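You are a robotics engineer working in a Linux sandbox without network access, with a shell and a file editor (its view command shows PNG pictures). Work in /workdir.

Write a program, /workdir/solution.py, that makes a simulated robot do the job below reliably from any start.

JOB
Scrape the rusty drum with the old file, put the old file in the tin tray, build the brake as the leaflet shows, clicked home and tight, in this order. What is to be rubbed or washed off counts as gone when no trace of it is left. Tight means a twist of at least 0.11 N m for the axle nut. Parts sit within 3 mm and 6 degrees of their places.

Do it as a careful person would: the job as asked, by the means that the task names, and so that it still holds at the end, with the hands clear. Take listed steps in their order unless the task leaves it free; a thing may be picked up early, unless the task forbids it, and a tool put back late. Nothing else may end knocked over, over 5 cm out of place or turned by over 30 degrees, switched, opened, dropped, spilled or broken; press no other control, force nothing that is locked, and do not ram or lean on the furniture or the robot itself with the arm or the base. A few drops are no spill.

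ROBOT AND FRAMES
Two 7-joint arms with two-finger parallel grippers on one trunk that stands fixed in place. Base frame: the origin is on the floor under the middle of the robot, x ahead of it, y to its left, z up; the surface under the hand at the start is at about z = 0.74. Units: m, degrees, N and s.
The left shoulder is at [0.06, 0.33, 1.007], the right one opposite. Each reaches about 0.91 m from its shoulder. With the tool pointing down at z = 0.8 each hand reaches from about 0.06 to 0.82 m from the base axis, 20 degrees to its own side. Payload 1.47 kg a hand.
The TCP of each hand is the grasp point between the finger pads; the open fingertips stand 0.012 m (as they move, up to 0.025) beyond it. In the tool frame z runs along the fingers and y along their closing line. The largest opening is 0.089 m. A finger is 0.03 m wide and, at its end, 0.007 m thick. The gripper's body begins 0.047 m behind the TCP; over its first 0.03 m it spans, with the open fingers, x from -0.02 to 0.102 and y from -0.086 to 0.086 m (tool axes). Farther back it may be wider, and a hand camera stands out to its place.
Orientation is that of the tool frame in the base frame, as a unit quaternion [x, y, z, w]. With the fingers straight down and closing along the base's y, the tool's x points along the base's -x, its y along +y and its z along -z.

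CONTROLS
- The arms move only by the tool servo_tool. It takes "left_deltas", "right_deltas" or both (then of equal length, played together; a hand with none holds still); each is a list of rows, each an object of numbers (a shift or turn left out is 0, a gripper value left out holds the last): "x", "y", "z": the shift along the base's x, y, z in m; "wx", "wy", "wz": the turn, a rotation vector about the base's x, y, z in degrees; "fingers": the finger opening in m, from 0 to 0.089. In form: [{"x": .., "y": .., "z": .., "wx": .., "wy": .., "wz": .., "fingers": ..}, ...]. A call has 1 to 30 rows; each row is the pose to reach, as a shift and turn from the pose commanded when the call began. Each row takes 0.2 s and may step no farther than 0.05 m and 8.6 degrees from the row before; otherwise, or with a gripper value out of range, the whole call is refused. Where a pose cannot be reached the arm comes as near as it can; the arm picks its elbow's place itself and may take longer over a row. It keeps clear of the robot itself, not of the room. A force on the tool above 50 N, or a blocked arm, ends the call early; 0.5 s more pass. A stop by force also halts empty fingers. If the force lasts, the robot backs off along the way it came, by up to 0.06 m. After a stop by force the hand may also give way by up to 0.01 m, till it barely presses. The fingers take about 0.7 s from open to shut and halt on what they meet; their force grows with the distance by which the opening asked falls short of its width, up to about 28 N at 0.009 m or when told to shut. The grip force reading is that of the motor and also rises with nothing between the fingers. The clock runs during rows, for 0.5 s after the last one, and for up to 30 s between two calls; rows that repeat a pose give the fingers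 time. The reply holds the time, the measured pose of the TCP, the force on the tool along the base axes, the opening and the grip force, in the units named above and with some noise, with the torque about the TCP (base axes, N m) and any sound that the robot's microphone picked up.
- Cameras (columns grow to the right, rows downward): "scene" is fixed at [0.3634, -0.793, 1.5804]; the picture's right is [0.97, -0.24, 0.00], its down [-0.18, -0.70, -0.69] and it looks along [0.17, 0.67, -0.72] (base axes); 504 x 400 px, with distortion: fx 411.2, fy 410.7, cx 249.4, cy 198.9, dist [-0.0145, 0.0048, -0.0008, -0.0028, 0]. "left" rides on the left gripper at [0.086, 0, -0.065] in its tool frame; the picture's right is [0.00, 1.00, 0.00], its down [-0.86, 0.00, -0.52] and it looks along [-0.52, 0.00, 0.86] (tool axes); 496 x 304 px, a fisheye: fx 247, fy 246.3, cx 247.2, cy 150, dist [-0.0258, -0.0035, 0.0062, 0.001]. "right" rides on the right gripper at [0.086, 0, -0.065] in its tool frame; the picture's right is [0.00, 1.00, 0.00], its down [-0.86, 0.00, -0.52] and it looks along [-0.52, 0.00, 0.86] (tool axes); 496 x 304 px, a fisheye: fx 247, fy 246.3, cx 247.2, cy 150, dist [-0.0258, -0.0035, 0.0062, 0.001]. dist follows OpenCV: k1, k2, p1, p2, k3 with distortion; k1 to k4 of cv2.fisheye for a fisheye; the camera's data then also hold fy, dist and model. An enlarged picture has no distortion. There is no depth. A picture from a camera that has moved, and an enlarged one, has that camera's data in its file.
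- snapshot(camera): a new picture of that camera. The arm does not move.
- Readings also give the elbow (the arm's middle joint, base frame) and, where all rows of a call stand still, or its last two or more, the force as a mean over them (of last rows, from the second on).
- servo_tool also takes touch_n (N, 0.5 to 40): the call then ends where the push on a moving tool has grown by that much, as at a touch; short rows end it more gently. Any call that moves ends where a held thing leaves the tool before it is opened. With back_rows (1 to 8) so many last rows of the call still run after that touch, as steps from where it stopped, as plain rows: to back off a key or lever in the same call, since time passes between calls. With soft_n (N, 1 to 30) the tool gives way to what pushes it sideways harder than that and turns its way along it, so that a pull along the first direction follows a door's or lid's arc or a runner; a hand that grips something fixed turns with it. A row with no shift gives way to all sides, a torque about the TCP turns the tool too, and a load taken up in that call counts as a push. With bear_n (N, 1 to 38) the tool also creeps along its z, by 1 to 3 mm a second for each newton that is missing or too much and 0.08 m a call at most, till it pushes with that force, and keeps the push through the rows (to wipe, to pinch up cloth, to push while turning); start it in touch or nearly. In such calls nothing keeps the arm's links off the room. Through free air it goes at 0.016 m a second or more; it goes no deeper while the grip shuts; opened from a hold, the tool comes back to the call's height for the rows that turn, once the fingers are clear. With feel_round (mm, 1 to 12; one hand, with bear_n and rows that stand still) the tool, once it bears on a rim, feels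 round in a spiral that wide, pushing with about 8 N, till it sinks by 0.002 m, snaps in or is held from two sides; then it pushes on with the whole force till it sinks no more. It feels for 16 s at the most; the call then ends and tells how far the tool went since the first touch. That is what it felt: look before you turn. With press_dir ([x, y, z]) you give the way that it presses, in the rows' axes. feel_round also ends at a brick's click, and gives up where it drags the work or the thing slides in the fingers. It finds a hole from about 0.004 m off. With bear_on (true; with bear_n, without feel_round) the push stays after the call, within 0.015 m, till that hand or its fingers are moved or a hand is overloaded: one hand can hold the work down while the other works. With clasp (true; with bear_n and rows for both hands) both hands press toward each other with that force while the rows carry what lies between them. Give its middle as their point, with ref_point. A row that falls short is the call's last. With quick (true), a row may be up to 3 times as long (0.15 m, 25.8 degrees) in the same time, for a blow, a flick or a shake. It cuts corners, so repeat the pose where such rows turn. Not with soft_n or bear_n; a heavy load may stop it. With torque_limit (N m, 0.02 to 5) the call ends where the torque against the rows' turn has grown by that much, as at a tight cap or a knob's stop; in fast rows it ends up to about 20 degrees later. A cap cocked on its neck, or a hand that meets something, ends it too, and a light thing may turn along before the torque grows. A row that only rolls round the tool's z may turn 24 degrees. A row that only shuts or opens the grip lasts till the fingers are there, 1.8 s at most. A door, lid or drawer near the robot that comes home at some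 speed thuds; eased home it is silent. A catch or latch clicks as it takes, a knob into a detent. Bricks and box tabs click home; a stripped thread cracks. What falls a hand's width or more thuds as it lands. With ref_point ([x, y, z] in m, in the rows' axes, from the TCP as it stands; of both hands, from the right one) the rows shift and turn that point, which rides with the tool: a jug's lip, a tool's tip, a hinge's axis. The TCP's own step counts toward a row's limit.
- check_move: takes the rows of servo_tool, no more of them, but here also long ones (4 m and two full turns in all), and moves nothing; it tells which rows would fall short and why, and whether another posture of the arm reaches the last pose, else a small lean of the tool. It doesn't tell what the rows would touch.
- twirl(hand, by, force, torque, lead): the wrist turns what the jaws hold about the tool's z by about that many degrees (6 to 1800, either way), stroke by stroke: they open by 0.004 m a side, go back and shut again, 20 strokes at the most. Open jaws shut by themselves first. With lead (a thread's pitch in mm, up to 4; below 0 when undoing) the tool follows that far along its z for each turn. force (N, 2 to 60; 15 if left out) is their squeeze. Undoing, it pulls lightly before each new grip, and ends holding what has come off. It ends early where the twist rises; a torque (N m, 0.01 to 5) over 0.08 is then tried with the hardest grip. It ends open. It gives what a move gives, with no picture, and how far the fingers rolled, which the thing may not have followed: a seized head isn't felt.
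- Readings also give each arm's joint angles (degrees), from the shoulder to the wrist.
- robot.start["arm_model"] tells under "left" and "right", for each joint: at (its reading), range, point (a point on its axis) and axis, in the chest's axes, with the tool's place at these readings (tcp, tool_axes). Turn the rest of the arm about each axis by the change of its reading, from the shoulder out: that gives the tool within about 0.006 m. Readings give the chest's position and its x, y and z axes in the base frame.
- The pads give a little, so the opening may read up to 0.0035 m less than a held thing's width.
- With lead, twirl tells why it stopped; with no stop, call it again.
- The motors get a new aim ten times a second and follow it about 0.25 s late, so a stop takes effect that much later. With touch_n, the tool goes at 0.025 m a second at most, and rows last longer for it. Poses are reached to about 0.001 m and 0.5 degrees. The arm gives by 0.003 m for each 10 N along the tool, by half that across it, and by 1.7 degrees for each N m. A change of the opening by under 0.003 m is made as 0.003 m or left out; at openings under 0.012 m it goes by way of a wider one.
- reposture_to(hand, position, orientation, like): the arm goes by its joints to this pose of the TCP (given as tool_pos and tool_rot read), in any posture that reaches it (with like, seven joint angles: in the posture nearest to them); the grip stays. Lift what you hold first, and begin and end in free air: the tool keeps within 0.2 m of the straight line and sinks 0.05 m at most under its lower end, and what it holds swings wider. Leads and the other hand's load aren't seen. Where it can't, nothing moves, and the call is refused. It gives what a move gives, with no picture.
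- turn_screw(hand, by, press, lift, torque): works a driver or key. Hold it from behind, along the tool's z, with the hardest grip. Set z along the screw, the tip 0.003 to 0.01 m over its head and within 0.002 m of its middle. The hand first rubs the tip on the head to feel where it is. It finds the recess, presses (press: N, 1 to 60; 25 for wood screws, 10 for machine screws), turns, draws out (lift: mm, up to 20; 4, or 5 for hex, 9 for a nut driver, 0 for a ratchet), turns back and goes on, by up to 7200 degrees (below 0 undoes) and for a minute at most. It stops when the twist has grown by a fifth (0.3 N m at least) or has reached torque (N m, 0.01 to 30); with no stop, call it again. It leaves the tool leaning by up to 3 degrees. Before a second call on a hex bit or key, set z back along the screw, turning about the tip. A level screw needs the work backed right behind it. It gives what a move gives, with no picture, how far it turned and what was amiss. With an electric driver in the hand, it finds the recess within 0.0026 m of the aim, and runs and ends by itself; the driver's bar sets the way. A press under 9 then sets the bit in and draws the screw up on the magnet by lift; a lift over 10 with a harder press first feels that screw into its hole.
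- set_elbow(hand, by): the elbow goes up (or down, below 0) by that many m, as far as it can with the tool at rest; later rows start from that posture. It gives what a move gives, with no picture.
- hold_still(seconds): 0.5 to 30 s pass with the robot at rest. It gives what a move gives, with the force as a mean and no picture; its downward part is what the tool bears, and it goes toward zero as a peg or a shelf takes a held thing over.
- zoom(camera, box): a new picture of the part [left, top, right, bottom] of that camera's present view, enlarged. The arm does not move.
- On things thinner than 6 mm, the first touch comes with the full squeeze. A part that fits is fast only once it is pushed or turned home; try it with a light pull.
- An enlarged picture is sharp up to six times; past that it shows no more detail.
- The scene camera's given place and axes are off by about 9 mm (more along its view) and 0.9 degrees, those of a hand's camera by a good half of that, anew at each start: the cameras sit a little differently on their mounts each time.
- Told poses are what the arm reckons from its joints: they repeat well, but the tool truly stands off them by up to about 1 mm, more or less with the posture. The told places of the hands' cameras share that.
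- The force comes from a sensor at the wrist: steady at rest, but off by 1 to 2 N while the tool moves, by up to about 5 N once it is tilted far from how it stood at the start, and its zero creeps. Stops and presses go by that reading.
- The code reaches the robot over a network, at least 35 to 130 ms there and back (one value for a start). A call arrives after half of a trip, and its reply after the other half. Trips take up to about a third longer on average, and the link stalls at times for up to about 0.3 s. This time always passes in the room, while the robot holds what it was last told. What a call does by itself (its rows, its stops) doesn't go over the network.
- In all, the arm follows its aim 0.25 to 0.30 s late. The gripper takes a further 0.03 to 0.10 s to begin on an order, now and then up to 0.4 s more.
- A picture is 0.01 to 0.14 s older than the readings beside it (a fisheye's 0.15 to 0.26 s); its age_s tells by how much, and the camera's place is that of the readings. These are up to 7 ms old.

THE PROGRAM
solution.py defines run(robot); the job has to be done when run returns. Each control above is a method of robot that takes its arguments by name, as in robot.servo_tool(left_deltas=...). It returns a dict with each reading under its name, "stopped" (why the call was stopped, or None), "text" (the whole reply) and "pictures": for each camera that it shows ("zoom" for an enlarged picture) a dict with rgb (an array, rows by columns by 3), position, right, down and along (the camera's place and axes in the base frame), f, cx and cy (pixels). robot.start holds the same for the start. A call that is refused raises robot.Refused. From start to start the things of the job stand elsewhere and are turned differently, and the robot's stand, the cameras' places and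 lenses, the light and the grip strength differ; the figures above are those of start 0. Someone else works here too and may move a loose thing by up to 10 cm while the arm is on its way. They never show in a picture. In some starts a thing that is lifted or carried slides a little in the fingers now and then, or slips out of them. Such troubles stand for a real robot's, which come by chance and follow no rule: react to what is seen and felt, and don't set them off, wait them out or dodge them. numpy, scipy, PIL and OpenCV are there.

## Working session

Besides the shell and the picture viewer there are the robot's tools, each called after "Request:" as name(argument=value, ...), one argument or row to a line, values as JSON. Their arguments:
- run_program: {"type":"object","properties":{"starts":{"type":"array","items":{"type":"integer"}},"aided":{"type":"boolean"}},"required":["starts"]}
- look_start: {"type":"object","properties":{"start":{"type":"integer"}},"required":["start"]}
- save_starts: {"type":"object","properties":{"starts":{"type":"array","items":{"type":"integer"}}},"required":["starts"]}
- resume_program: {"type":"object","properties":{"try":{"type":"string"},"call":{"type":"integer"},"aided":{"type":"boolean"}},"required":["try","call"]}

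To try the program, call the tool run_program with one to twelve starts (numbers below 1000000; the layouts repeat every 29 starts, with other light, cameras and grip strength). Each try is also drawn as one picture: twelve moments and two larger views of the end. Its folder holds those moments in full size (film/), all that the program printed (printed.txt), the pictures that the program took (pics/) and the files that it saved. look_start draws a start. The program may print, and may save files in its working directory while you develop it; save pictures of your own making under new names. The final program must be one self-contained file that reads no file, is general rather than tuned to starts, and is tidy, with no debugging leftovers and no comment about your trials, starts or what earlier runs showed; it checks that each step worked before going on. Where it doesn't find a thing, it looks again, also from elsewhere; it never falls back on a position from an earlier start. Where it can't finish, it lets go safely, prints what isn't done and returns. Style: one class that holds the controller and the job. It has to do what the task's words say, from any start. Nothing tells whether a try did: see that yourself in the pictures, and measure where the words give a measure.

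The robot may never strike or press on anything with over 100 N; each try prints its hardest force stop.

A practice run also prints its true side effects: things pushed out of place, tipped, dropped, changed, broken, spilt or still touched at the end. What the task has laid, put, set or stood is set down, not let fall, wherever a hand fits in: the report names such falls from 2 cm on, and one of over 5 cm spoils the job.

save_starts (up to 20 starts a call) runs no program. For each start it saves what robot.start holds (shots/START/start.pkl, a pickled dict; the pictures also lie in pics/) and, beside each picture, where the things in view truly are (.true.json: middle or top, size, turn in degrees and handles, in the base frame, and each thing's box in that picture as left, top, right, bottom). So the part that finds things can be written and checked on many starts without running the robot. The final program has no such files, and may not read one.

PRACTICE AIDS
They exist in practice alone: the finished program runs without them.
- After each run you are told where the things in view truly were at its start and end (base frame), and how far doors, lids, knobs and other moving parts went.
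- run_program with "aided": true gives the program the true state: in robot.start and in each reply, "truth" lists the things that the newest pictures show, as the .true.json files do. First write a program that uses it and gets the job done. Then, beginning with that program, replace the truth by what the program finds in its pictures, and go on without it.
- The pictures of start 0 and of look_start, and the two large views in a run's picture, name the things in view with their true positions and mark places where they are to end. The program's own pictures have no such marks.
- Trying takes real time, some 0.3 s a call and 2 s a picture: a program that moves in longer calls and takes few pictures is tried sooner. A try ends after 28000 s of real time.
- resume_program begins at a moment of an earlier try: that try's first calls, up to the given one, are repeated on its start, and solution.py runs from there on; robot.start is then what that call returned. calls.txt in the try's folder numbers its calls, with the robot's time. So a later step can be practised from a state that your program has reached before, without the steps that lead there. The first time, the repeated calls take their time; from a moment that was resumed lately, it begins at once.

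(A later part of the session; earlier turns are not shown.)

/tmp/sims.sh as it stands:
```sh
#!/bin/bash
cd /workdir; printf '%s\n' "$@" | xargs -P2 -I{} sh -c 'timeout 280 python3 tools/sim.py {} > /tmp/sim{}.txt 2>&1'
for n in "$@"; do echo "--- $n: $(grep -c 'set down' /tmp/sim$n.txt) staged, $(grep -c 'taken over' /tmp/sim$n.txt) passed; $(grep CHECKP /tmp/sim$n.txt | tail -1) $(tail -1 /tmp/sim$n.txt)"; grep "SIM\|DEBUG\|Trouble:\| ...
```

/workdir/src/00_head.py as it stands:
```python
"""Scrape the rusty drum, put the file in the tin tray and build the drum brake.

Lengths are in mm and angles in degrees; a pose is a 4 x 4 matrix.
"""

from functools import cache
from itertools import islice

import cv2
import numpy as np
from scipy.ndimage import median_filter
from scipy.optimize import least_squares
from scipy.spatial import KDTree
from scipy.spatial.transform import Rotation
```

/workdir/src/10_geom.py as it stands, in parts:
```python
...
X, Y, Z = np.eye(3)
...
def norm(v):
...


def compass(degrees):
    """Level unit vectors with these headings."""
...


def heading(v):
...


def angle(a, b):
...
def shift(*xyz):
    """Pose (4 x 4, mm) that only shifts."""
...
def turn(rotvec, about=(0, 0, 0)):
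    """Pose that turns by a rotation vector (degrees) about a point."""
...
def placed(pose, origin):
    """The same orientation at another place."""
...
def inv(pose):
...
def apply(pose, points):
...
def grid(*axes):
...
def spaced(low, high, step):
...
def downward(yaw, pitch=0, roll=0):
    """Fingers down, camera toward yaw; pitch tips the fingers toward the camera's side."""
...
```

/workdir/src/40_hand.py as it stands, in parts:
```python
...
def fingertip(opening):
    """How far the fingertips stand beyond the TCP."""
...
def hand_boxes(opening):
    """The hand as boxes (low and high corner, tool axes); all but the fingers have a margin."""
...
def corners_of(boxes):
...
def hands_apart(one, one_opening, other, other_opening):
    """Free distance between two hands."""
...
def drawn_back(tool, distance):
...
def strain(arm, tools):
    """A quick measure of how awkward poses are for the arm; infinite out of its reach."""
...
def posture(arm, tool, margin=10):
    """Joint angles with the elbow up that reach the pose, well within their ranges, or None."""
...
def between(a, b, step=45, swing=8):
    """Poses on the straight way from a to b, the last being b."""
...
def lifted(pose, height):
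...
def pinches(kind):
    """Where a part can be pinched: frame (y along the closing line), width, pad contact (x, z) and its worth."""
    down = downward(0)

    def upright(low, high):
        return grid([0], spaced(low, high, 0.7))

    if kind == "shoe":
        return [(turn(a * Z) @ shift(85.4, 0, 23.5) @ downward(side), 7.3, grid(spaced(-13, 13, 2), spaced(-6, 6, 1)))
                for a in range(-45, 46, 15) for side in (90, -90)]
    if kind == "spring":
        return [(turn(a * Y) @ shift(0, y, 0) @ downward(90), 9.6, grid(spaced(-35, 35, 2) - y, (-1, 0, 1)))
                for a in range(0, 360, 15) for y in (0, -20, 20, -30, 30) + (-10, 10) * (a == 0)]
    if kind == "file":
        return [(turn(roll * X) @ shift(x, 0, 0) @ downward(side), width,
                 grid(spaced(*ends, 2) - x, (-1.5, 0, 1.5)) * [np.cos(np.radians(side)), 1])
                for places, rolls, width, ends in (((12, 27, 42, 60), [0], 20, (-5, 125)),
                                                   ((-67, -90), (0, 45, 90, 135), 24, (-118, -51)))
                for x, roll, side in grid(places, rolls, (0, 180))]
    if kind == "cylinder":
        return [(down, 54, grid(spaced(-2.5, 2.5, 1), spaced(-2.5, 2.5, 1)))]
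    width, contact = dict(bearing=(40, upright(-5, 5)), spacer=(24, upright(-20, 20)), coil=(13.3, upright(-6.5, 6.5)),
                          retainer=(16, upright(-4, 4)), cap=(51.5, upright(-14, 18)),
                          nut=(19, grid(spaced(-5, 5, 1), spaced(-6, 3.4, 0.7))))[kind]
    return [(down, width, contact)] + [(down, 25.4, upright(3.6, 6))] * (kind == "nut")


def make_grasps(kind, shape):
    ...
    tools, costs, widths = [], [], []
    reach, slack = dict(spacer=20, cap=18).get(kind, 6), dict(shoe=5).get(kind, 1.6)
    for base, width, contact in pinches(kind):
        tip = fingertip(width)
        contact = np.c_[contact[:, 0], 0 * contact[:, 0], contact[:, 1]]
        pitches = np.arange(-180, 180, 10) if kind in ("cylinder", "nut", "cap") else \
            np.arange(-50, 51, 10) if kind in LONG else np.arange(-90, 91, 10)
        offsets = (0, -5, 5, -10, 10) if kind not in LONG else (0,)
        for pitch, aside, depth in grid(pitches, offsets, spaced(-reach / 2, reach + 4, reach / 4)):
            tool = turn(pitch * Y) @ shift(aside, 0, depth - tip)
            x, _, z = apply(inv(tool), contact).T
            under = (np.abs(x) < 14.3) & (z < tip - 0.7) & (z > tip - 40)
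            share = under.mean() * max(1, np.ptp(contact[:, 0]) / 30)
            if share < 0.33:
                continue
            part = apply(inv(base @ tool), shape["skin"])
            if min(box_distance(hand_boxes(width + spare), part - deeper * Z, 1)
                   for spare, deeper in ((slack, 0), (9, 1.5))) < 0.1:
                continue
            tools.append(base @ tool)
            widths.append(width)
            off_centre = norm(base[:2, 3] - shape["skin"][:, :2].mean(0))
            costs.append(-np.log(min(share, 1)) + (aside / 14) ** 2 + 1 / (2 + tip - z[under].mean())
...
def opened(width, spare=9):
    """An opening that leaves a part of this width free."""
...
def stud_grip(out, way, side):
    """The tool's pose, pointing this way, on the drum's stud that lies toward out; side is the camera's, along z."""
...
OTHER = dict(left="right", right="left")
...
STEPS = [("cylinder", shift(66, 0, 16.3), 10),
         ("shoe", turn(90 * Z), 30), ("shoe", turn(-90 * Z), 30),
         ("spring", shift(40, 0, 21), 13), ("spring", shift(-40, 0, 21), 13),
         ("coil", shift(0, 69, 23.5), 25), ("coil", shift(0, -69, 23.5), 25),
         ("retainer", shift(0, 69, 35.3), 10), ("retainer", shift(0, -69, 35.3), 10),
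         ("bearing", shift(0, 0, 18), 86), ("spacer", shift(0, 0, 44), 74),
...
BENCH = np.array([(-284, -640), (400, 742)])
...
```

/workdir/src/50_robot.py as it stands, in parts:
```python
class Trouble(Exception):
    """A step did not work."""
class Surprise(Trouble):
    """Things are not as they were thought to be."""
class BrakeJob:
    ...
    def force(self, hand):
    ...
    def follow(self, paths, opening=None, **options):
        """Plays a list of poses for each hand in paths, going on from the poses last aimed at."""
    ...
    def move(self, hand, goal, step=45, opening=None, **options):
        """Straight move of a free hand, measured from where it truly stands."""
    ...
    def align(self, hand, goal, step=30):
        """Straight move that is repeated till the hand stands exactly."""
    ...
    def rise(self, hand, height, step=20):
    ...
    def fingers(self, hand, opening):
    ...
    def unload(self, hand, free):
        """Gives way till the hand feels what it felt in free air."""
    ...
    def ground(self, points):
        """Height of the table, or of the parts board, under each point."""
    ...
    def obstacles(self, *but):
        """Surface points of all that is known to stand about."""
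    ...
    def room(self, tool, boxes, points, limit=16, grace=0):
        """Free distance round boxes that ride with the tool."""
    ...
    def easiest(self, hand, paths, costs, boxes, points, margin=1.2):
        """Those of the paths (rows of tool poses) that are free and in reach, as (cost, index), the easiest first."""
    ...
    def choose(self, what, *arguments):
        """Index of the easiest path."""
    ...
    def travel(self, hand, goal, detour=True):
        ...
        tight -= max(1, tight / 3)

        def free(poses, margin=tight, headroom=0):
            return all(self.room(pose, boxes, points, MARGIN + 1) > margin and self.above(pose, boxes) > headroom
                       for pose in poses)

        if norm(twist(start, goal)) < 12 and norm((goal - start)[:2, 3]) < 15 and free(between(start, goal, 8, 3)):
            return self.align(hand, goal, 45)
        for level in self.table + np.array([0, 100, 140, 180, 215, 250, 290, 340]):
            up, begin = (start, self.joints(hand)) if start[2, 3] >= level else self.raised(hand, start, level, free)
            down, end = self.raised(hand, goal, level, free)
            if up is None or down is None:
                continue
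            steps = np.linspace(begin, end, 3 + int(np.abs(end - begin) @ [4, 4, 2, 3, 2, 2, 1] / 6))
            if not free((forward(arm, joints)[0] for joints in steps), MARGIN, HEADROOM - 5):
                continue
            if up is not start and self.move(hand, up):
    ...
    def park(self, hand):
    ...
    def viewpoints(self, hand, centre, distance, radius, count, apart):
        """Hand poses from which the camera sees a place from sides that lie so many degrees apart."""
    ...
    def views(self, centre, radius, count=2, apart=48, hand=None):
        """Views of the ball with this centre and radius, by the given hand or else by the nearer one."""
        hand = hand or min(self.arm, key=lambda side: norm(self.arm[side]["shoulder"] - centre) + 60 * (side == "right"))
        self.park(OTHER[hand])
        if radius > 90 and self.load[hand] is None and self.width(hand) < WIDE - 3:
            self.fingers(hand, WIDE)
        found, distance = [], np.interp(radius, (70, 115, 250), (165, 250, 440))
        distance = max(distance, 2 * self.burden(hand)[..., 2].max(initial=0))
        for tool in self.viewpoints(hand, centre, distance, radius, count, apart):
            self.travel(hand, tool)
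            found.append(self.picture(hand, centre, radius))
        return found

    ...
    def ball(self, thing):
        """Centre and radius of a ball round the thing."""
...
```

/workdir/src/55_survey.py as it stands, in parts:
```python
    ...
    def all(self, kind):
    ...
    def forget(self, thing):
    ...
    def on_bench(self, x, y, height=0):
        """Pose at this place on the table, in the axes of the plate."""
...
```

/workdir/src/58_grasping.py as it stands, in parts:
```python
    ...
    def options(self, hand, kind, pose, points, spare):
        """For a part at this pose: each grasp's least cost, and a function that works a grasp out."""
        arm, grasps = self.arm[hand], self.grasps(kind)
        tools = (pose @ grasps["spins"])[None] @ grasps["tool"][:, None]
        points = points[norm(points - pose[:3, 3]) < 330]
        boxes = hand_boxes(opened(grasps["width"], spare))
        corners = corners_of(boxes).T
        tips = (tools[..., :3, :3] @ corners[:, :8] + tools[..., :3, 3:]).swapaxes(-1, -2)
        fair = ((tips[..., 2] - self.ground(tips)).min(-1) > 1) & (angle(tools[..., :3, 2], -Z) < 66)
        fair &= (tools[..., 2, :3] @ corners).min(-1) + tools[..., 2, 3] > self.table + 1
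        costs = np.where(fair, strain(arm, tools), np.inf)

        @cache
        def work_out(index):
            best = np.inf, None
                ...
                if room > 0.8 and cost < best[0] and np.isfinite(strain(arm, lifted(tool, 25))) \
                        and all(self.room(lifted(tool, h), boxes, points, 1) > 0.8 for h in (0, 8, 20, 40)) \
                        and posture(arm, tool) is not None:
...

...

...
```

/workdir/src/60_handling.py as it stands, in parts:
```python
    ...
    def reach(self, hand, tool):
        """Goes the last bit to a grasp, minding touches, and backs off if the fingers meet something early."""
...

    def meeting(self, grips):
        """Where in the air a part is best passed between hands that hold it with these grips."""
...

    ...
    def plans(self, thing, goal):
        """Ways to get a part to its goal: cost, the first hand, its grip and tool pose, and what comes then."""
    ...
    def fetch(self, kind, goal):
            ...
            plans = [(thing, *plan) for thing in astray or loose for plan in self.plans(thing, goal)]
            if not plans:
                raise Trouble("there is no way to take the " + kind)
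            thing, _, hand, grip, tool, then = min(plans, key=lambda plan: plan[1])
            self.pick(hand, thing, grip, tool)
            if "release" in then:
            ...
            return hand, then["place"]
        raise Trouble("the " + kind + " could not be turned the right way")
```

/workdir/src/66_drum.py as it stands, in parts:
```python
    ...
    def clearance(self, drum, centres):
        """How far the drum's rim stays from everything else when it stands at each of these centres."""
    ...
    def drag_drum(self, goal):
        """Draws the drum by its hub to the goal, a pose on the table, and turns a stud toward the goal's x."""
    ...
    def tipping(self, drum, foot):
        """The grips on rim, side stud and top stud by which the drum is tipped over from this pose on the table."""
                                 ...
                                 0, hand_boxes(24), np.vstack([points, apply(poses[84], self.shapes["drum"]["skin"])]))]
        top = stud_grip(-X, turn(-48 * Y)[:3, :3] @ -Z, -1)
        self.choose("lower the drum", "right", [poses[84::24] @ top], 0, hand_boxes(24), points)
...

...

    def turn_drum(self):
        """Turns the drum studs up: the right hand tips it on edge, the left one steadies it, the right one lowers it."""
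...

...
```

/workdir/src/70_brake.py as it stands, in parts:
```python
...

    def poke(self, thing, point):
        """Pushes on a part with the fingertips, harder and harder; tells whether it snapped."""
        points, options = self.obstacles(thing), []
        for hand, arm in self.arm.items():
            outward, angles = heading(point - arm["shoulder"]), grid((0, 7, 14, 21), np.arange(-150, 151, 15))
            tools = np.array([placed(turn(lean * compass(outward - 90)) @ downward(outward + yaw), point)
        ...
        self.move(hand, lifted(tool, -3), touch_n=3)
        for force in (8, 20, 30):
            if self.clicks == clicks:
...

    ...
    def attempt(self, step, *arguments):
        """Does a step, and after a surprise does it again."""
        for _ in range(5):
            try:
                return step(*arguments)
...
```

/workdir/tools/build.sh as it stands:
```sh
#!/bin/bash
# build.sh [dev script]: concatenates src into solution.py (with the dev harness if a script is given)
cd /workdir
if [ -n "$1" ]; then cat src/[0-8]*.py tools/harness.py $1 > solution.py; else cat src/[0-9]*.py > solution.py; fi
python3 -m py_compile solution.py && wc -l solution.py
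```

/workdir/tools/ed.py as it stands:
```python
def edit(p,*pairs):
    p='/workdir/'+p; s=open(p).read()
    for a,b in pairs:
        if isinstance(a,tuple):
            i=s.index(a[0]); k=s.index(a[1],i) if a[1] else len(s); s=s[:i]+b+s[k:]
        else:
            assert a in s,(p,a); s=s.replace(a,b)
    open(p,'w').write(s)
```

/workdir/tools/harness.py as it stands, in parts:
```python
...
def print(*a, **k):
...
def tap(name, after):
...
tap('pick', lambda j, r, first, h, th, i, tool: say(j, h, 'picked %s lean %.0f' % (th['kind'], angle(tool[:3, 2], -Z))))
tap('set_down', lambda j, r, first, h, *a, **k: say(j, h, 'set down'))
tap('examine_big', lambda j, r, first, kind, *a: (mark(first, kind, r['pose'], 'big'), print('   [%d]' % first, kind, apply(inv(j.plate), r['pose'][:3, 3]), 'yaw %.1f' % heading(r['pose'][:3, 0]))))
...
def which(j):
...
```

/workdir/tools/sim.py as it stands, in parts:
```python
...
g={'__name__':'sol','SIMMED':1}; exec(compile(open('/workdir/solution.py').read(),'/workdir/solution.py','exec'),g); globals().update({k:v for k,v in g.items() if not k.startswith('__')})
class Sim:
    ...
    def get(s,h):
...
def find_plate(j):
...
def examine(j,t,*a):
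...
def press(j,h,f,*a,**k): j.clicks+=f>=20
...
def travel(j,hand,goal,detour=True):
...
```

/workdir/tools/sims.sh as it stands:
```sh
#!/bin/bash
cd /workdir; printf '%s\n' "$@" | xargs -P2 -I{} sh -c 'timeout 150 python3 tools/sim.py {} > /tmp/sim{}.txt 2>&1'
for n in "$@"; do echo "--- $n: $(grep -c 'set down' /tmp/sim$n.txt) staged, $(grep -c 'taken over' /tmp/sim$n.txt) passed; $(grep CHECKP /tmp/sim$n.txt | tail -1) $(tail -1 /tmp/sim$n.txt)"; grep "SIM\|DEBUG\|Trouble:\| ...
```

```bash
cd /workdir; cat > /tmp/a.py <<'E'
exec(open('/workdir/tools/ed.py').read())
edit('src/40_hand.py',
("""        return [(turn(a * Z) @ shift(85.4, 0, 23.5) @ downward(side), 7.3, grid(spaced(-13, 13, 2), spaced(-6, 6, 1)))
                for a in range(-45, 46, 15) for side in (90, -90)]
""","""        return [(turn(a * Z) @ shift(85.4, 0, 23.5) @ downward(side), 7.3,
                 grid(1.49 * np.sign(side) * (spaced(-61, 61, 1.3) - a), spaced(-6, 6, 1)))
                for a in (-56, -52, -45, -30, -15, 0, 15, 30, 45, 52, 56) for side in (90, -90)]
"""))
E
python3 /tmp/a.py
cat > g1.py <<'E'
def main(j):
    j.find_plate(); out=[]
    for kind,place,height in STEPS:
        if kind=='drum': continue
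        for th in j.all(kind):
            if th.get('done'): continue
            th['done']=1
            P=list(j.plans(th,j.plate@place)); b=min(P,key=lambda p:p[0],default=None)
            if b is None or b[0]>7: out.append('%s@%.0f %s'%(kind,norm((j.ball(th)[0]-j.arm['left']['shoulder'])[:2]),'NONE' if b is None else '%.0f%s'%(b[0],list(b[4])[0][0])))
            if b is not None and len(j.viewpoints('left',j.ball(th)[0],165,max(42,j.ball(th)[1]+14),2,48))<2: out.append(kind+' NOVIEW')
    _print(which(j),out)
E
tools/build.sh g1.py; seq 0 19 | xargs -P2 -I{} sh -c 'python3 tools/sim.py {} | head -1'
```

```text
2172 solution.py
0 []
1 ['cylinder@628 35r']
2 ['spring@289 7m']
3 []
5 []
4 ['cylinder@642 39r', 'spring@219 NONE']
6 []
7 ['cylinder@314 34r', 'spring@298 8m']
8 ['spring@746 NONE']
9 ['cylinder@615 35r', 'cap@780 13r']
10 []
11 ['cylinder@313 35r', 'bearing NOVIEW']
12 ['cylinder@496 NONE']
13 ['cylinder@570 34r']
14 ['shoe NOVIEW']
15 ['cylinder@247 34r', 'shoe NOVIEW']
16 ['cylinder@485 34r']
17 ['spring@260 9m']
18 []
19 ['spring@284 7m']
```

```bash
cd /workdir; cat > /tmp/s.py <<'E'
def main(j):
    j.find_plate(); n=which(j); kind={4:'spring',8:'spring',12:'cylinder',11:'bearing',14:'shoe',15:'shoe'}[n]
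    place=[s[1] for s in STEPS if s[0]==kind][0]
    for th in j.all(kind):
        c=j.ball(th)[0]; pts=j.obstacles(th); sk=apply(th['pose'],j.shapes[kind]['skin'])
        near=sorted((round(KDTree(apply(o['pose'],j.shapes[o['kind']]['skin'])).query(sk)[0].min()),o['kind']) for o in j.things if o is not th)[:2]
        _print(n,kind,c,'board',apply(inv(j.board),c),'y',th['pose'][:3,1],'tilt',angle(th['pose'][:3,2],Z).round(),near,'views',len(j.viewpoints('left',c,165,max(42,j.ball(th)[1]+14),2,48)))
        if n in (4,8,12):
          for h in j.arm:
            b,w=j.options(h,kind,th['pose'],pts,9)
            _print('   ',h,np.isfinite(b).sum(),sum(w(i)[1] is not None for i in range(len(b)) if np.isfinite(b[i])))
          _print('   ',[(round(p[0],1),p[1],list(p[4])) for p in j.plans(th,j.plate@place)])
E
tools/build.sh /tmp/s.py; for n in 4 8 12 11 14 15; do python3 tools/sim.py $n | grep -v '^cpu\|^$'; done
```

```text
2173 solution.py
4 spring [458.2 335.6 756.4] board [-34.8  10.1  16.4] y [ 1.  -0.1  0. ] tilt 90.0 [(2, 'board'), (60, 'retainer')] views 2
    left 372 8
    right 139 0
    [(np.float64(39.1), 'left', ['release', 'rest']), (np.float64(38.9), 'left', ['release', 'rest']), (np.float64(38.9), 'left', ['release', 'rest']), (np.float64(38.9), 'left', ['release', 'rest']), (np.float64(39.0), 'left', ['release', 'rest']), (np.float64(39.0), 'left', ['release', 'rest']), (np.float64(39.0), 'left', ['release', 'rest']), (np.float64(6.1), 'left', ['meeting', 'grip', 'place'])]
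4 spring [276.5 364.4 744.4] board [-216.5   38.9    4.4] y [-1.   0.3  0. ] tilt 90.0 [(7, 'board'), (67, 'retainer')] views 2
    left 0 0
    right 0 0
    []
8 spring [456.3 345.  756.4] board [-136.6   20.2   16.4] y [0. 1. 0.] tilt 90.0 [(0, 'board'), (47, 'spacer')] views 2
    left 372 20
    right 75 0
    [(np.float64(39.5), 'left', ['release', 'rest']), (np.float64(39.5), 'left', ['release', 'rest']), (np.float64(39.5), 'left', ['release', 'rest']), (np.float64(39.5), 'left', ['release', 'rest']), (np.float64(39.6), 'left', ['release', 'rest']), (np.float64(39.6), 'left', ['release', 'rest']), (np.float64(39.9), 'left', ['release', 'rest']), (np.float64(39.9), 'left', ['release', 'rest']), (np.float64(6.9), 'left', ['meeting', 'grip', 'place'])]
8 spring [805.4 311.4 744.4] board [212.5 -13.4   4.4] y [-0.2 -1.   0. ] tilt 90.0 [(28, 'board'), (63, 'bearing')] views 2
    left 0 0
    right 0 0
    []
12 cylinder [490.  576.9 753.1] board [ -3.  151.9  13.1] y [1.  0.3 0. ] tilt 150.0 [(1, 'cap'), (14, 'spring')] views 2
    left 456 0
    right 0 0
    []
11 bearing [914. 345. 746.] board [321. -80.   6.] y [0.7 0.7 0. ] tilt 0.0 [(56, 'leaflet'), (80, 'cap')] views 0
11 bearing [657. 598. 746.] board [ 64. 173.   6.] y [-0.3  1.   0. ] tilt 0.0 [(1, 'coil'), (48, 'board')] views 2
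14 shoe [473.  182.1 755. ] board [ -70.  -192.9   15. ] y [-1.  0.  0.] tilt 0.0 [(35, 'spring'), (38, 'file')] views 2
14 shoe [714.1 -28.4 755. ] board [ 171.1 -403.4   15. ] y [-0.5 -0.9  0. ] tilt 0.0 [(37, 'plate'), (52, 'leaflet')] views 0
15 shoe [444.  150.1 755. ] board [ -49.  -174.9   15. ] y [-1.  -0.1  0. ] tilt 0.0 [(41, 'spring'), (46, 'file')] views 2
15 shoe [ 656.1 -104.1  755. ] board [ 163.1 -429.1   15. ] y [-0.2 -1.   0. ] tilt 0.0 [(37, 'plate'), (59, 'leaflet')] views 0
```

```bash
cd /workdir; cat > /tmp/a.py <<'E'
exec(open('/workdir/tools/ed.py').read())
edit('src/40_hand.py',
("for a in range(0, 360, 15) for y in (0, -20, 20, -30, 30) + (-10, 10) * (a == 0)]","for a in np.arange(0, 360, 7.5) for y in (0, -20, 20, -30, 30) + (-10, 10) * int(a == 0)]"),
("""        for pitch, aside, depth in grid(pitches, offsets, spaced(-reach / 2, reach + 4, reach / 4)):
            tool = turn(pitch * Y) @ shift(aside, 0, depth - tip)
""","""        depths = spaced(-reach / 2, reach + 4, reach / 4)
        if kind == "spring":
            pitches, depths = (0, -8, 8, -16, 16, -24, 24, -36, 36, -50, 50), (2, 2.9, 3.8, 8, 16)
        for pitch, aside, depth in grid(pitches, offsets, depths):
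            if kind == "spring":
                depth = (depth - 15 * np.sin(np.radians(abs(pitch)))) / np.cos(np.radians(pitch))
            tool = turn(pitch * Y) @ shift(aside, 0, depth - tip)
"""),
("            if share < 0.33:\n","            if share < (0.2 if kind == \"spring\" else 0.33) or depth > reach + 4:\n"))
edit('src/58_grasping.py',("(tips[..., 2] - self.ground(tips)).min(-1) > 1)","(tips[..., 2] - self.ground(tips)).min(-1) > (0.4 if kind == \"spring\" else 1))"),
(".min(-1) + tools[..., 2, 3] > self.table + 1",".min(-1) + tools[..., 2, 3] > self.table"))
edit('src/50_robot.py',
("""        for tool in self.viewpoints(hand, centre, distance, radius, count, apart):
""","""        for farther in (1, 1.3, 1.6, 2):
            if len(tools := self.viewpoints(hand, centre, farther * distance, radius, count, apart)) == count:
                break
        for tool in tools:
"""))
edit('src/70_brake.py',(("    def poke(self","        for force in (8, 20, 30)"),'''    def poke(self, thing, point):
        """Pushes on a part with the fingertips, harder and harder; tells whether it snapped."""
        clicks = self.clicks
        hand, free, height = self.put_finger(thing, point, 21)
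'''))
edit('src/60_handling.py',("    def meeting(self, grips):",'''    def put_finger(self, thing, point, lean, way=np.zeros(3)):
        """Sets shut fingertips on a point of a thing, so that they can go on along the way.

        Gives the hand, the force that it felt in free air and the height from which it came.
        """
        points, options = self.obstacles(thing), []
        for hand, arm in self.arm.items():
            outward, angles = heading(point - arm["shoulder"]), grid(np.arange(-lean, lean + 1, 7), np.arange(-150, 151, 15))
            tools = np.array([placed(turn(tilt * compass(outward - 90)) @ downward(outward + yaw), point)
                              @ shift(0, 0, -fingertip(0)) for tilt, yaw in angles])
            paths = [[lifted(tool, 30), tool, shift(way) @ tool] for tool in tools]
            options += [(cost, hand, tools[i]) for cost, i in islice(self.easiest(
                hand, paths, np.abs(angles[:, 0]) / 4 + 10 * np.abs(tools[:, 2, 0]), hand_boxes(0), points), 1)]
        if not options:
            raise Trouble("the " + thing["kind"] + " cannot be reached")
        _, hand, tool = min(options, key=lambda option: option[0])
        height = max(10, (points[norm((points - point)[:, :2]) < 12, 2] - point[2]).max(initial=0) + 5)
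        self.park(OTHER[hand])
        self.fingers(hand, 0)
        self.travel(hand, lifted(tool, height))
        self.align(hand, lifted(tool, height))
        free = self.force(hand)
        self.move(hand, lifted(tool, -3), touch_n=3)
        return hand, free, height

    def slide(self, thing):
        """Draws a part that cannot be grasped to where it has more room and is easier to reach."""
        skin, (centre, _) = apply(thing["pose"], self.shapes[thing["kind"]]["skin"]), self.ball(thing)
        point = skin[np.argmax(skin[:, 2] - norm((skin - centre)[:, :2]) / 3)]
        points = self.obstacles(thing)
        others = KDTree(points[points[:, 2] < point[2] + 60, :2])

        def rating(way):
            gaps = [others.query(skin[::3, :2] + k * way[:2])[0].min() for k in np.linspace(0, 1, 12)]
            stretch = min(abs(norm((centre + way - arm["shoulder"])[:2]) - 490) for arm in self.arm.values())
            inside = apply(inv(self.plate), centre + way)[0] > BENCH[0, 0] + 50
            return (stretch / 130) ** 2 + 60 / (gaps[-1] + 1) + 30 * (min(gaps) < min(gaps[0] - 1, 4)) + 90 * (not inside)

        way = min((length * compass(bearing) for length, bearing in grid((25, 50, 80), np.arange(0, 360, 15))), key=rating)
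        hand, free, _ = self.put_finger(thing, point, 49, way)
        self.press(hand, 4, 0.8)
        self.follow({hand: between(self.aim[hand], shift(way) @ self.aim[hand], 4)}, bear_n=4, press_dir=[0, 0, -1])
        self.unload(hand, free)
        self.rise(hand, 45)
        thing["pose"] = shift(way) @ thing["pose"]
        if not self.examine(thing, 14):
            self.forget(thing)
            raise Surprise("the " + thing["kind"] + " is not where it was drawn")

    def meeting(self, grips):'''),
("""            if not plans:
                raise Trouble("there is no way to take the " + kind)
""","""            if not plans:
                self.slide((astray or loose)[0])
                continue
"""),
("        for _ in range(5):\n            loose","        for _ in range(7):\n            loose"),
("""raise Trouble("the " + kind + " could not be turned the right way")""","""raise Trouble("the " + kind + " could not be taken the right way")"""))
edit('tools/harness.py',("tap('set_down'","tap('slide', lambda j, r, first, th: print('   slid', th['kind'], j.ball(th)[0]))\ntap('set_down'"))
edit('g1.py',("len(j.viewpoints('left',j.ball(th)[0],165,max(42,j.ball(th)[1]+14),2,48))<2","len(j.views(j.ball(th)[0],max(42,j.ball(th)[1]+14)))<2"),("    j.find_plate(); out=[]","    j.find_plate(); out=[]; t0=time.time(); n=len(j.grasps('spring')['cost']); out.append((n,round(time.time()-t0,1)))"))
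E
python3 /tmp/a.py; sed -n '/def poke/,/return self.clicks/p' src/70_brake.py; tools/build.sh g1.py; seq 0 19 | xargs -P2 -I{} sh -c 'python3 tools/sim.py {} | tr "\n" " "; echo'
```

```text
    def poke(self, thing, point):
        """Pushes on a part with the fingertips, harder and harder; tells whether it snapped."""
        clicks = self.clicks
        hand, free, height = self.put_finger(thing, point, 21)
        for force in (8, 20, 30):
            if self.clicks == clicks:
                self.press(hand, force)
        if self.clicks == clicks:
            self.follow({hand: [shift(depth * self.sink(hand)) @ self.aim[hand] for depth in range(1, 7)]}, touch_n=10)
            self.rest()
        self.unload(hand, free)
        self.rise(hand, height + 10)
        return self.clicks > clicks
2215 solution.py
0 [(6592, 6.7)] cpu 38 
1 [(6592, 6.6), 'cylinder@628 35r'] cpu 43 
2 [(6592, 6.8), 'spring@289 7m'] cpu 40 
3 [(6592, 6.6)] cpu 38 
5 [(6592, 6.9)] cpu 41 
4 [(6592, 7.0), 'cylinder@642 39r', 'spring@219 8m'] cpu 49 
6 [(6592, 7.2)] cpu 40 
7 [(6592, 7.0), 'cylinder@314 34r', 'spring@298 8m'] cpu 40 
8 [(6592, 7.0), 'spring@397 7m', 'spring@746 NONE'] cpu 38 
9 [(6592, 6.8), 'cylinder@615 35r', 'cap@780 13r'] cpu 46 
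10 [(6592, 7.4)] cpu 38 
11 [(6592, 7.0), 'cylinder@313 35r'] cpu 41 
12 [(6592, 7.0), 'cylinder@496 NONE'] cpu 38 
13 [(6592, 7.0), 'cylinder@570 34r'] cpu 39 
14 [(6592, 6.9)] cpu 39 
15 [(6592, 7.0), 'cylinder@247 34r'] cpu 52 
16 [(6592, 7.0), 'cylinder@485 34r'] cpu 49 
17 [(6592, 6.9), 'spring@260 8m'] cpu 36 
18 [(6592, 7.1)] cpu 45 
19 [(6592, 7.1), 'spring@284 7m'] cpu 35 
```

```bash
cd /workdir; sed -i 's/(2, 2.9, 3.8, 8, 16)/(1.6, 2.8, 3.8, 8, 16)/' src/40_hand.py; cat > /tmp/s.py <<'E'
import cProfile,pstats
def main(j):
    j.find_plate(); j.grasps('spring'); pr=cProfile.Profile(); pr.enable()
    for th in j.all('spring'): _print([(round(p[0],1),p[1],list(p[4])) for p in j.plans(th,j.plate@STEPS[3][1])])
    pr.disable(); pstats.Stats(pr).sort_stats('cumtime').print_stats(8)
E
tools/build.sh /tmp/s.py; python3 tools/sim.py 8 | cut -c1-200 | grep -v '^$' | head -20;  tools/build.sh a6.py; tools/sims.sh 0 3 4 12 
```

```text
2209 solution.py
[(np.float64(40.2), 'right', ['release', 'rest']), (np.float64(40.1), 'right', ['release', 'rest']), (np.float64(39.5), 'left', ['release', 'rest']), (np.float64(39.5), 'left', ['release', 'rest']), (
[]
         1475942 function calls (1475694 primitive calls) in 4.941 seconds
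   Ordered by: cumulative time
   List reduced from 216 to 8 due to restriction <8>
   ncalls  tottime  percall  cumtime  percall filename:lineno(function)
       20    0.001    0.000    4.941    0.247 /workdir/solution.py:1615(plans)
     1164    0.009    0.000    2.580    0.002 /workdir/solution.py:1359(work_out)
        6    0.002    0.000    2.217    0.369 /workdir/solution.py:1573(ranked)
     2510    0.252    0.000    2.002    0.001 /workdir/solution.py:1017(room)
     2562    0.431    0.000    1.410    0.001 /workdir/solution.py:641(box_distance)
    35742    1.340    0.000    1.340    0.000 {method 'reduce' of 'numpy.ufunc' objects}
20522/20474    0.011    0.000    1.077    0.000 {built-in method builtins.sorted}
       26    0.000    0.000    1.066    0.041 /workdir/solution.py:1629(<genexpr>)
cpu 12
2231 solution.py
--- 0: 2 staged, 2 passed; == CHECKPOINT e call 457 t635 cpu 69
--- 3: 3 staged, 2 passed; == CHECKPOINT e call 488 t676 cpu 72
--- 4: 3 staged, 2 passed; == CHECKPOINT e call 483 t674 cpu 107
--- 12: 0 staged, 1 passed; == CHECKPOINT s call 0 t0 cpu 7
DEBUG goal [ 339.9 -480.  1066.9] [-0. -0. -1.] room 16.0 above 124.89999999999986
sol.Trouble: there is no free way for the right hand
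```

```bash
cd /workdir; tail -32 /tmp/sim12.txt | grep -v "^  File\|^    " | cut -c1-220; grep "line" /tmp/sim12.txt | cut -c1-80; cat > /tmp/s.py <<'E'
def main(j):
    j.find_plate(); th=j.all('spring')[1]; g=j.grasps('spring'); tools=th['pose']@g['tool']
    c=corners_of(hand_boxes(18.6)[:1]); low=np.array([min(apply(t,c)[:,2].min(),apply(t,c*[1,-1,1])[:,2].min()) for t in tools])-740
    ok=np.where((low>0.3)&(angle(tools[:,:3,2],-Z)<60)&(np.abs(tools[:,2,1])>0.05))[0]; _print(len(ok))
    for i in ok[:10]: t=tools[i]; _print(t[:3,3],t[:3,2]*100,low[i].round(1),[strain(j.arm['left'],t@s).round(1) for s in (np.eye(4),turn(180*Z))])
E
tools/build.sh /tmp/s.py; python3 tools/sim.py 8 | cut -c1-200 | grep -v '^$' | head -20
```

```text
== CHECKPOINT s call 0 t0
#13 t17 grabbed right off [0. 0. 0.] [-0.  0. -0.] F [0. 0. 0.] w 52.0
#31 t44 picked file lean 10 left [315.7  35.9 798.2] F [0. 0. 0.] w 24.0
#42 t61 taken over right [ 366.1   13.5 1029. ] F [0. 0. 0.] w 24.0
DEBUG goal [ 339.9 -480.  1066.9] [-0. -0. -1.] room 16.0 above 124.89999999999986
740.0 [0. 0. 0.] down 30 way [60, 60, 60, 40, 36, 40, 32, 27, 21, 33] above 111 [-28.2 -31.5  -0.  129.4   0.   82.1  -8.2]
840.0 [0. 0. 0.] down 30 way [60, 60, 60, 40, 36, 40, 32, 27, 21, 33] above 111 [-28.2 -31.5  -0.  129.4   0.   82.1  -8.2]
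880.0 [0. 0. 0.] down 30 way [60, 60, 60, 40, 36, 40, 32, 27, 21, 33] above 111 [-28.2 -31.5  -0.  129.4   0.   82.1  -8.2]
920.0 [0. 0. 0.] down 30 way [60, 60, 60, 40, 36, 40, 32, 27, 21, 33] above 111 [-28.2 -31.5  -0.  129.4   0.   82.1  -8.2]
955.0 [0. 0. 0.] down 30 way [60, 60, 60, 40, 36, 40, 32, 27, 21, 33] above 111 [-28.2 -31.5  -0.  129.4   0.   82.1  -8.2]
990.0 [0. 0. 0.] down 30 way [60, 60, 60, 40, 36, 40, 32, 27, 21, 33] above 111 [-28.2 -31.5  -0.  129.4   0.   82.1  -8.2]
1030.0 [0. 0. 0.] down 30 way [60, 60, 60, 40, 36, 40, 32, 27, 21, 33] above 111 [-28.2 -31.5  -0.  129.4   0.   82.1  -8.2]
1080.0 [ 0.   0.  13.1] down 30 way [60, 60, 60, 48, 38, 45, 36, 30, 21, 34] above 119 [-28.2 -31.2  -0.  127.1   0.   84.1  -8.2]
orkdir/solution.py", line 2211, in <lambda>
sol.Trouble: there is no free way for the right hand

cpu 7
orkdir/solution.py", line 2211, in <lambda>
  File "/workdir/solution.py", line 2138, in new
  File "/workdir/solution.py", line 1707, in scrape_sector
  File "/workdir/tools/sim.py", line 79, in travel
  File "/workdir/solution.py", line 1102, in travel
  File "/workdir/solution.py", line 1109, in park
  File "/workdir/tools/sim.py", line 79, in travel
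  File "/workdir/solution.py", line 1101, in travel
2209 solution.py
10
[805.5 311.3 767.4] [-12.7   2.9 -99.1] 0.5 [np.float64(inf), np.float64(inf)]
[810.  330.8 767.4] [-12.7   2.9 -99.1] 0.5 [np.float64(inf), np.float64(inf)]
[801.  291.9 767.4] [-12.7   2.9 -99.1] 0.5 [np.float64(inf), np.float64(inf)]
[812.3 340.6 767.4] [-12.7   2.9 -99.1] 0.5 [np.float64(inf), np.float64(inf)]
[798.8 282.1 767.4] [-12.7   2.9 -99.1] 0.5 [np.float64(inf), np.float64(inf)]
[799.6 312.7 767.4] [ 12.7  -2.9 -99.1] 0.5 [np.float64(1.0), np.float64(0.9)]
[804.1 332.2 767.4] [ 12.7  -2.9 -99.1] 0.5 [np.float64(1.3), np.float64(1.2)]
[795.1 293.2 767.4] [ 12.7  -2.9 -99.1] 0.5 [np.float64(0.8), np.float64(0.7)]
[806.4 341.9 767.4] [ 12.7  -2.9 -99.1] 0.5 [np.float64(1.5), np.float64(1.4)]
[792.9 283.5 767.4] [ 12.7  -2.9 -99.1] 0.5 [np.float64(0.7), np.float64(0.6)]
cpu 7
```

```bash
cd /workdir; sed -i 's/\[0, 100, 140, 180, 215, 250, 290, 340\]/[0, 100, 140, 180, 215, 250, 290, 340, 390, 440]/' src/50_robot.py; cat > /tmp/s.py <<'E'
def main(j):
    j.find_plate(); th=j.all('spring')[1]; g=j.grasps('spring'); pts=j.obstacles(th)
    b,w=j.options('left','spring',th['pose'],pts,9); ii=np.where(np.isfinite(b))[0]; _print(len(ii),[w(i)[0] for i in ii])
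    for i in ii[:3]:
        t=th['pose']@g['tool'][i]; _print(j.room(t,hand_boxes(18.6),pts,4,3),strain(j.arm['left'],lifted(t,25)),[j.room(lifted(t,h),hand_boxes(18.6),pts,1) for h in (0,8,20,40)],posture(j.arm['left'],t))
E
tools/build.sh /tmp/s.py; python3 tools/sim.py 8 | cut -c1-200 | grep -v '^$' | head -20
```

```text
2209 solution.py
10 [inf, inf, inf, inf, inf, inf, inf, inf, inf, inf]
-320.2781245976667 inf [np.float64(-323.2781245976667), np.float64(-315.2781245976667), np.float64(-303.2781245976667), np.float64(-283.2781245976667)] None
-320.2781245976667 inf [np.float64(-323.2781245976667), np.float64(-315.2781245976667), np.float64(-303.2781245976667), np.float64(-283.2781245976667)] None
-320.2781245976667 inf [np.float64(-323.2781245976667), np.float64(-315.2781245976667), np.float64(-303.2781245976667), np.float64(-283.2781245976667)] None
cpu 7
```

```bash
cd /workdir; cat > /tmp/s.py <<'E'
def main(j):
    j.find_plate(); th=j.all('spring')[1]; g=j.grasps('spring'); pts=j.obstacles(th)
    b,w=j.options('left','spring',th['pose'],pts,9); ii=np.where(np.isfinite(b))[0]
    for i in ii[:3]:
      for s in g['spins']:
        t=th['pose']@s@g['tool'][i]; _print(t[:3,3],j.room(t,hand_boxes(18.6),pts,4,3),strain(j.arm['left'],t),strain(j.arm['left'],lifted(t,25)),[j.room(lifted(t,h),hand_boxes(18.6),pts,1) for h in (0,8,20,40)],posture(j.arm['left'],t))
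E
tools/build.sh /tmp/s.py; python3 tools/sim.py 8 | cut -c1-200 | grep -v '^$' | head -20
```

```text
2210 solution.py
[799.6 312.7 721.3] -320.2781245976667 inf inf [np.float64(-323.2781245976667), np.float64(-315.2781245976667), np.float64(-303.2781245976667), np.float64(-283.2781245976667)] None
[799.6 312.7 767.4] 3.502558283997246 0.9462858904917258 0.9660308696679659 [np.float64(0.5025582839972458), 1.0, 1.0, 1.0] [ 0.5 66.5  0.9 48.4  0.9 57.8 77.4]
[804.1 332.2 721.3] -320.2781245976667 inf inf [np.float64(-323.2781245976667), np.float64(-315.2781245976667), np.float64(-303.2781245976667), np.float64(-283.2781245976667)] None
[795.1 293.2 767.4] 3.502558283997246 0.7222712992329035 0.7392319483247807 [np.float64(0.5025582839972458), 1.0, 1.0, 1.0] [ 2.1 64.8  0.8 51.4  0.8 56.4 79. ]
[795.1 293.2 721.3] -320.2781245976667 inf inf [np.float64(-323.2781245976667), np.float64(-315.2781245976667), np.float64(-303.2781245976667), np.float64(-283.2781245976667)] None
[804.1 332.2 767.4] 3.502558283997246 1.243655079382221 1.2665662616774964 [np.float64(0.5025582839972458), 1.0, 1.0, 1.0] [-1.1 68.6  1.  44.5  1.  59.7 75.8]
cpu 7
```

```bash
cd /workdir; cat > /tmp/a.py <<'E'
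exec(open('/workdir/tools/ed.py').read())
edit('src/58_grasping.py',
(("        boxes = hand_boxes(opened(grasps","        @cache"),'''        wide = opened(grasps["width"], spare)
        boxes = hand_boxes(wide)
        corners = corners_of(boxes).T + (fingertip(grasps["width"]) - fingertip(wide)) * Z[:, None]
        tips = (tools[..., :3, :3] @ corners[:, :8] + tools[..., :3, 3:]).swapaxes(-1, -2)
        gaps = np.minimum((tips[..., 2] - self.ground(tips)).min(-1),
                          (tools[..., 2, :3] @ corners).min(-1) + tools[..., 2, 3] - self.table)
        costs = np.where((gaps > 0.3) & (angle(tools[..., :3, 2], -Z) < 66),
                         strain(arm, tools) + np.maximum(1.3 - gaps, 0), np.inf)

'''),("boxes, points, 1) > 0.8 for h in (0, 8, 20, 40))","boxes, points, 1) > 0.8 for h in (0.6, 8, 20, 40))"))
E
python3 /tmp/a.py; tools/build.sh a6.py; sed -i 's/timeout 150/timeout 280/' tools/sims.sh; tools/sims.sh 12 8 16 17 13 14
```

```text
2233 solution.py
--- 12: 0 staged, 1 passed; == CHECKPOINT e call 296 t704 cpu 21
--- 8: 2 staged, 2 passed; == CHECKPOINT e call 462 t646 cpu 72
--- 16: 0 staged, 0 passed; == CHECKPOINT s call 0 t0 cpu 1
sol.Trouble: there is no way to lower the drum
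--- 17: 1 staged, 2 passed; == CHECKPOINT e call 435 t599 cpu 70
--- 13: 0 staged, 1 passed; == CHECKPOINT e call 303 t712 cpu 18
--- 14: 0 staged, 0 passed; == CHECKPOINT e call 212 t331 cpu 17
```

```bash
cd /workdir; cat > /tmp/s.py <<'E'
def main(j):
    j.find_plate(); drum=j.all('drum')[0]; out=[]
    feet = [(x,yaw,j.on_bench(x, -240) @ turn(yaw * Z)) for x, yaw in grid(np.arange(-20, 101, 20), (-90, -98))]
    for x,yaw,foot in feet:
        gap=j.clearance(drum, apply(foot, grid(spaced(0, 170, 20), [0], [0]))).min()
        try: j.tipping(drum,foot); r='ok'
        except Trouble as e: r=str(e)[19:22]
        out.append('%d:%d%s'%(x,gap,r))
    _print(which(j),j.plate[:2,3],*out)
E
tools/build.sh /tmp/s.py; seq 0 19 | xargs -P2 -I{} sh -c 'python3 tools/sim.py {} | head -1'
```

```text
2215 solution.py
0 [613.9 -60.6] -20:0ok -20:-21ok 0:19ok 0:-1ok 20:39ok 20:18ok 40:43ok 40:38ok 60:47low 60:47ok 80:53low 80:53ok 100:60low 100:60low
1 [612.4  39.7] -20:-44ok -20:-44ok 0:-25ok 0:-25ok 20:-6ok 20:-6ok 40:12ok 40:12ok 60:30ok 60:30low 80:49low 80:49low 100:60low 100:60low
2 [561.9 -59.6] -20:-26ok -20:-49ok 0:-7ok 0:-30ok 20:12ok 20:-10ok 40:32ok 40:9ok 60:47ok 60:28ok 80:53ok 80:48ok 100:60low 100:60ok
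3 [613.9 -60.4] -20:41ok -20:26ok 0:40ok 0:40ok 20:41ok 20:41ok 40:43ok 40:43ok 60:47low 60:47ok 80:29low 80:29ok 100:9low 100:9low
4 [513.  -59.5] -20:4ok -20:1ok 0:24ok 0:21ok 20:41ok 20:40ok 40:43ok 40:43ok 60:47ok 60:47ok 80:53ok 80:53ok 100:52ok 100:52ok
5 [ 613.5 -110.2] -20:25ok -20:22ok 0:40ok 0:40ok 20:41low 20:41ok 40:43low 40:43ok 60:47low 60:47ok 80:53low 80:53low 100:60ste 100:60low
6 [513.2  40.1] -20:12ok -20:-10ok 0:32ok 0:9ok 20:41ok 20:29ok 40:43ok 40:43ok 60:47ok 60:47ok 80:53ok 80:53ok 100:60ok 100:60ok
7 [562.4  39.1] -20:20ok -20:-3ok 0:40ok 0:16ok 20:41ok 20:36ok 40:43ok 40:43ok 60:47ok 60:47ok 80:53ok 80:53ok 100:60ok 100:60low
8 [612.9 -60.2] -20:38ok -20:23ok 0:40ok 0:40ok 20:41ok 20:41ok 40:43ok 40:43ok 60:47low 60:47ok 80:53low 80:53ok 100:60low 100:60low
9 [664.2  90.9] -20:22ok -20:0low 0:40low 0:19low 20:41low 20:38low 40:43low 40:43low 60:47low 60:47low 80:53low 80:53low 100:42low 100:42low
10 [ 562.8 -110.5] -20:-5ok -20:-20ok 0:14ok 0:0ok 20:34ok 20:19ok 40:43ok 40:39ok 60:47low 60:47ok 80:42low 80:47ok 100:22low 100:27ok
11 [613.  40.] -20:-24ok -20:-47ok 0:-4ok 0:-27ok 20:15ok 20:-7ok 40:35ok 40:12ok 60:47ok 60:32low 80:53low 80:52low 100:60low 100:60low
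12 [513.  40.] -20:-2ok -20:-11ok 0:16ok 0:8ok 20:36ok 20:27ok 40:43ok 40:43ok 60:31ok 60:36ok 80:11ok 80:17ok 100:-8ok 100:-2ok
13 [613. -60.] -20:19ok -20:16ok 0:38ok 0:35ok 20:41ok 20:41ok 40:43ok 40:43ok 60:47low 60:47ok 80:53low 80:53ok 100:60low 100:60low
14 [563. -10.] -20:13ok -20:-4ok 0:33ok 0:15ok 20:41ok 20:35ok 40:43ok 40:43ok 60:47ok 60:47ok 80:53ok 80:53ok 100:52ok 100:52ok
15 [513. -60.] -20:11ok -20:-12ok 0:31ok 0:7ok 20:41ok 20:27ok 40:43ok 40:43ok 60:47ok 60:47ok 80:41ok 80:41ok 100:32ok 100:32ok
16 [ 613. -110.] -20:9ok -20:-12ok 0:29ok 0:7ok 20:41low 20:27ok 40:43low 40:43ok 60:47low 60:47ok 80:53low 80:53low 100:60ste 100:60low
17 [513.  40.] -20:-7ok -20:-29ok 0:12ok 0:-10ok 20:31ok 20:9ok 40:43ok 40:28ok 60:47ok 60:47ok 80:53ok 80:53ok 100:39ok 100:40ok
18 [ 563. -110.] -20:41ok -20:32ok 0:40ok 0:40ok 20:41ok 20:41ok 40:43ok 40:43ok 60:47low 60:47ok 80:53low 80:53ok 100:60low 100:60ok
19 [ 563. -110.] -20:-37ok -20:-37ok 0:-18ok 0:-18ok 20:1ok 20:1ok 40:20ok 40:20ok 60:40low 60:40ok 80:53low 80:53ok 100:60low 100:60ok
```

```bash
cd /workdir; cat > /tmp/a.py <<'E'
exec(open('/workdir/tools/ed.py').read())
edit('src/66_drum.py',
(("        top = stud_grip(-X,","    def turn_drum"),'''        tops = [stud_grip(-X, (turn(yaw * Z) @ turn(-48 * Y))[:3, :3] @ -Z, -1) for yaw in np.arange(-45, 46, 7.5)]
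        apart = [min(hands_apart(drawn_back(side, one), 24, drawn_back(grip, other), 24) for one, other in ((0, 0), (0, 45), (50, 0)))
                 for grip in tops]
        paths = [[drawn_back(poses[84] @ grip, 45), *(poses[84::24] @ grip), drawn_back(poses[180] @ grip, 30)] for grip in tops]
        top = tops[self.choose("lower the drum", "right", paths, np.where(np.array(apart) > 10, 0, np.inf), hand_boxes(24), points)]
        return poses, rim, side, top

    def stand_drum(self):
        """Draws the drum to where it is near enough to be scraped and has room to be tipped over."""
        (drum,) = self.all("drum")
        feet = [self.on_bench(x, -240) @ turn(yaw * Z) for x, yaw in grid(np.arange(-20, 101, 10), (-90, -82, -98))]
        gaps = [self.clearance(drum, apply(foot, grid(spaced(0, 170, 20), [0], [0]))).min() for foot in feet]
        for i in np.argsort(np.arange(len(feet)) / 10 - np.minimum(gaps, 22)):
            with suppress(Trouble):
                self.tipping(drum, shift(6, -4, 0) @ feet[i])
                break
        else:
            raise Trouble("there is no room to turn the drum over")
        return self.drag_drum(feet[i])

'''))
edit('src/00_head.py',("from functools","from contextlib import suppress\nfrom functools"))
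E
python3 /tmp/a.py; sed -i "s/try: j.tipping(drum,foot); r='ok'/try: t=j.tipping(drum,foot)[3]; r='ok%d'%round(heading(t[:3,2]))/" /tmp/s.py; tools/build.sh /tmp/s.py; for n in 1 5 9 11 16 19 6; do python3 tools/sim.py $n | head -1; done
```

```text
2225 solution.py
1 [612.4  39.7] -20:-44low -20:-44ok7 0:-25low 0:-25low 20:-6low 20:-6low 40:12low 40:12low 60:30low 60:30low 80:49low 80:49low 100:60low 100:60low
5 [ 613.5 -110.2] -20:25low -20:22low 0:40low 0:40low 20:41low 20:41low 40:43low 40:43low 60:47low 60:47low 80:53low 80:53low 100:60ste 100:60low
9 [664.2  90.9] -20:22low -20:0low 0:40low 0:19low 20:41low 20:38low 40:43low 40:43low 60:47low 60:47low 80:53low 80:53low 100:42low 100:42low
11 [613.  40.] -20:-24low -20:-47ok7 0:-4low 0:-27low 20:15low 20:-7low 40:35low 40:12low 60:47low 60:32low 80:53low 80:52low 100:60low 100:60low
16 [ 613. -110.] -20:9low -20:-12low 0:29low 0:7low 20:41low 20:27low 40:43low 40:43low 60:47low 60:47low 80:53low 80:53low 100:60ste 100:60low
19 [ 563. -110.] -20:-37low -20:-37ok22 0:-18low 0:-18ok22 20:1low 20:1low 40:20low 40:20low 60:40low 60:40low 80:53low 80:53low 100:60low 100:60low
6 [513.2  40.1] -20:12ok22 -20:-10ok22 0:32ok22 0:9ok15 20:41ok22 20:29ok15 40:43ok22 40:43ok15 60:47low 60:47low 80:53low 80:53ok7 100:60low 100:60low
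```

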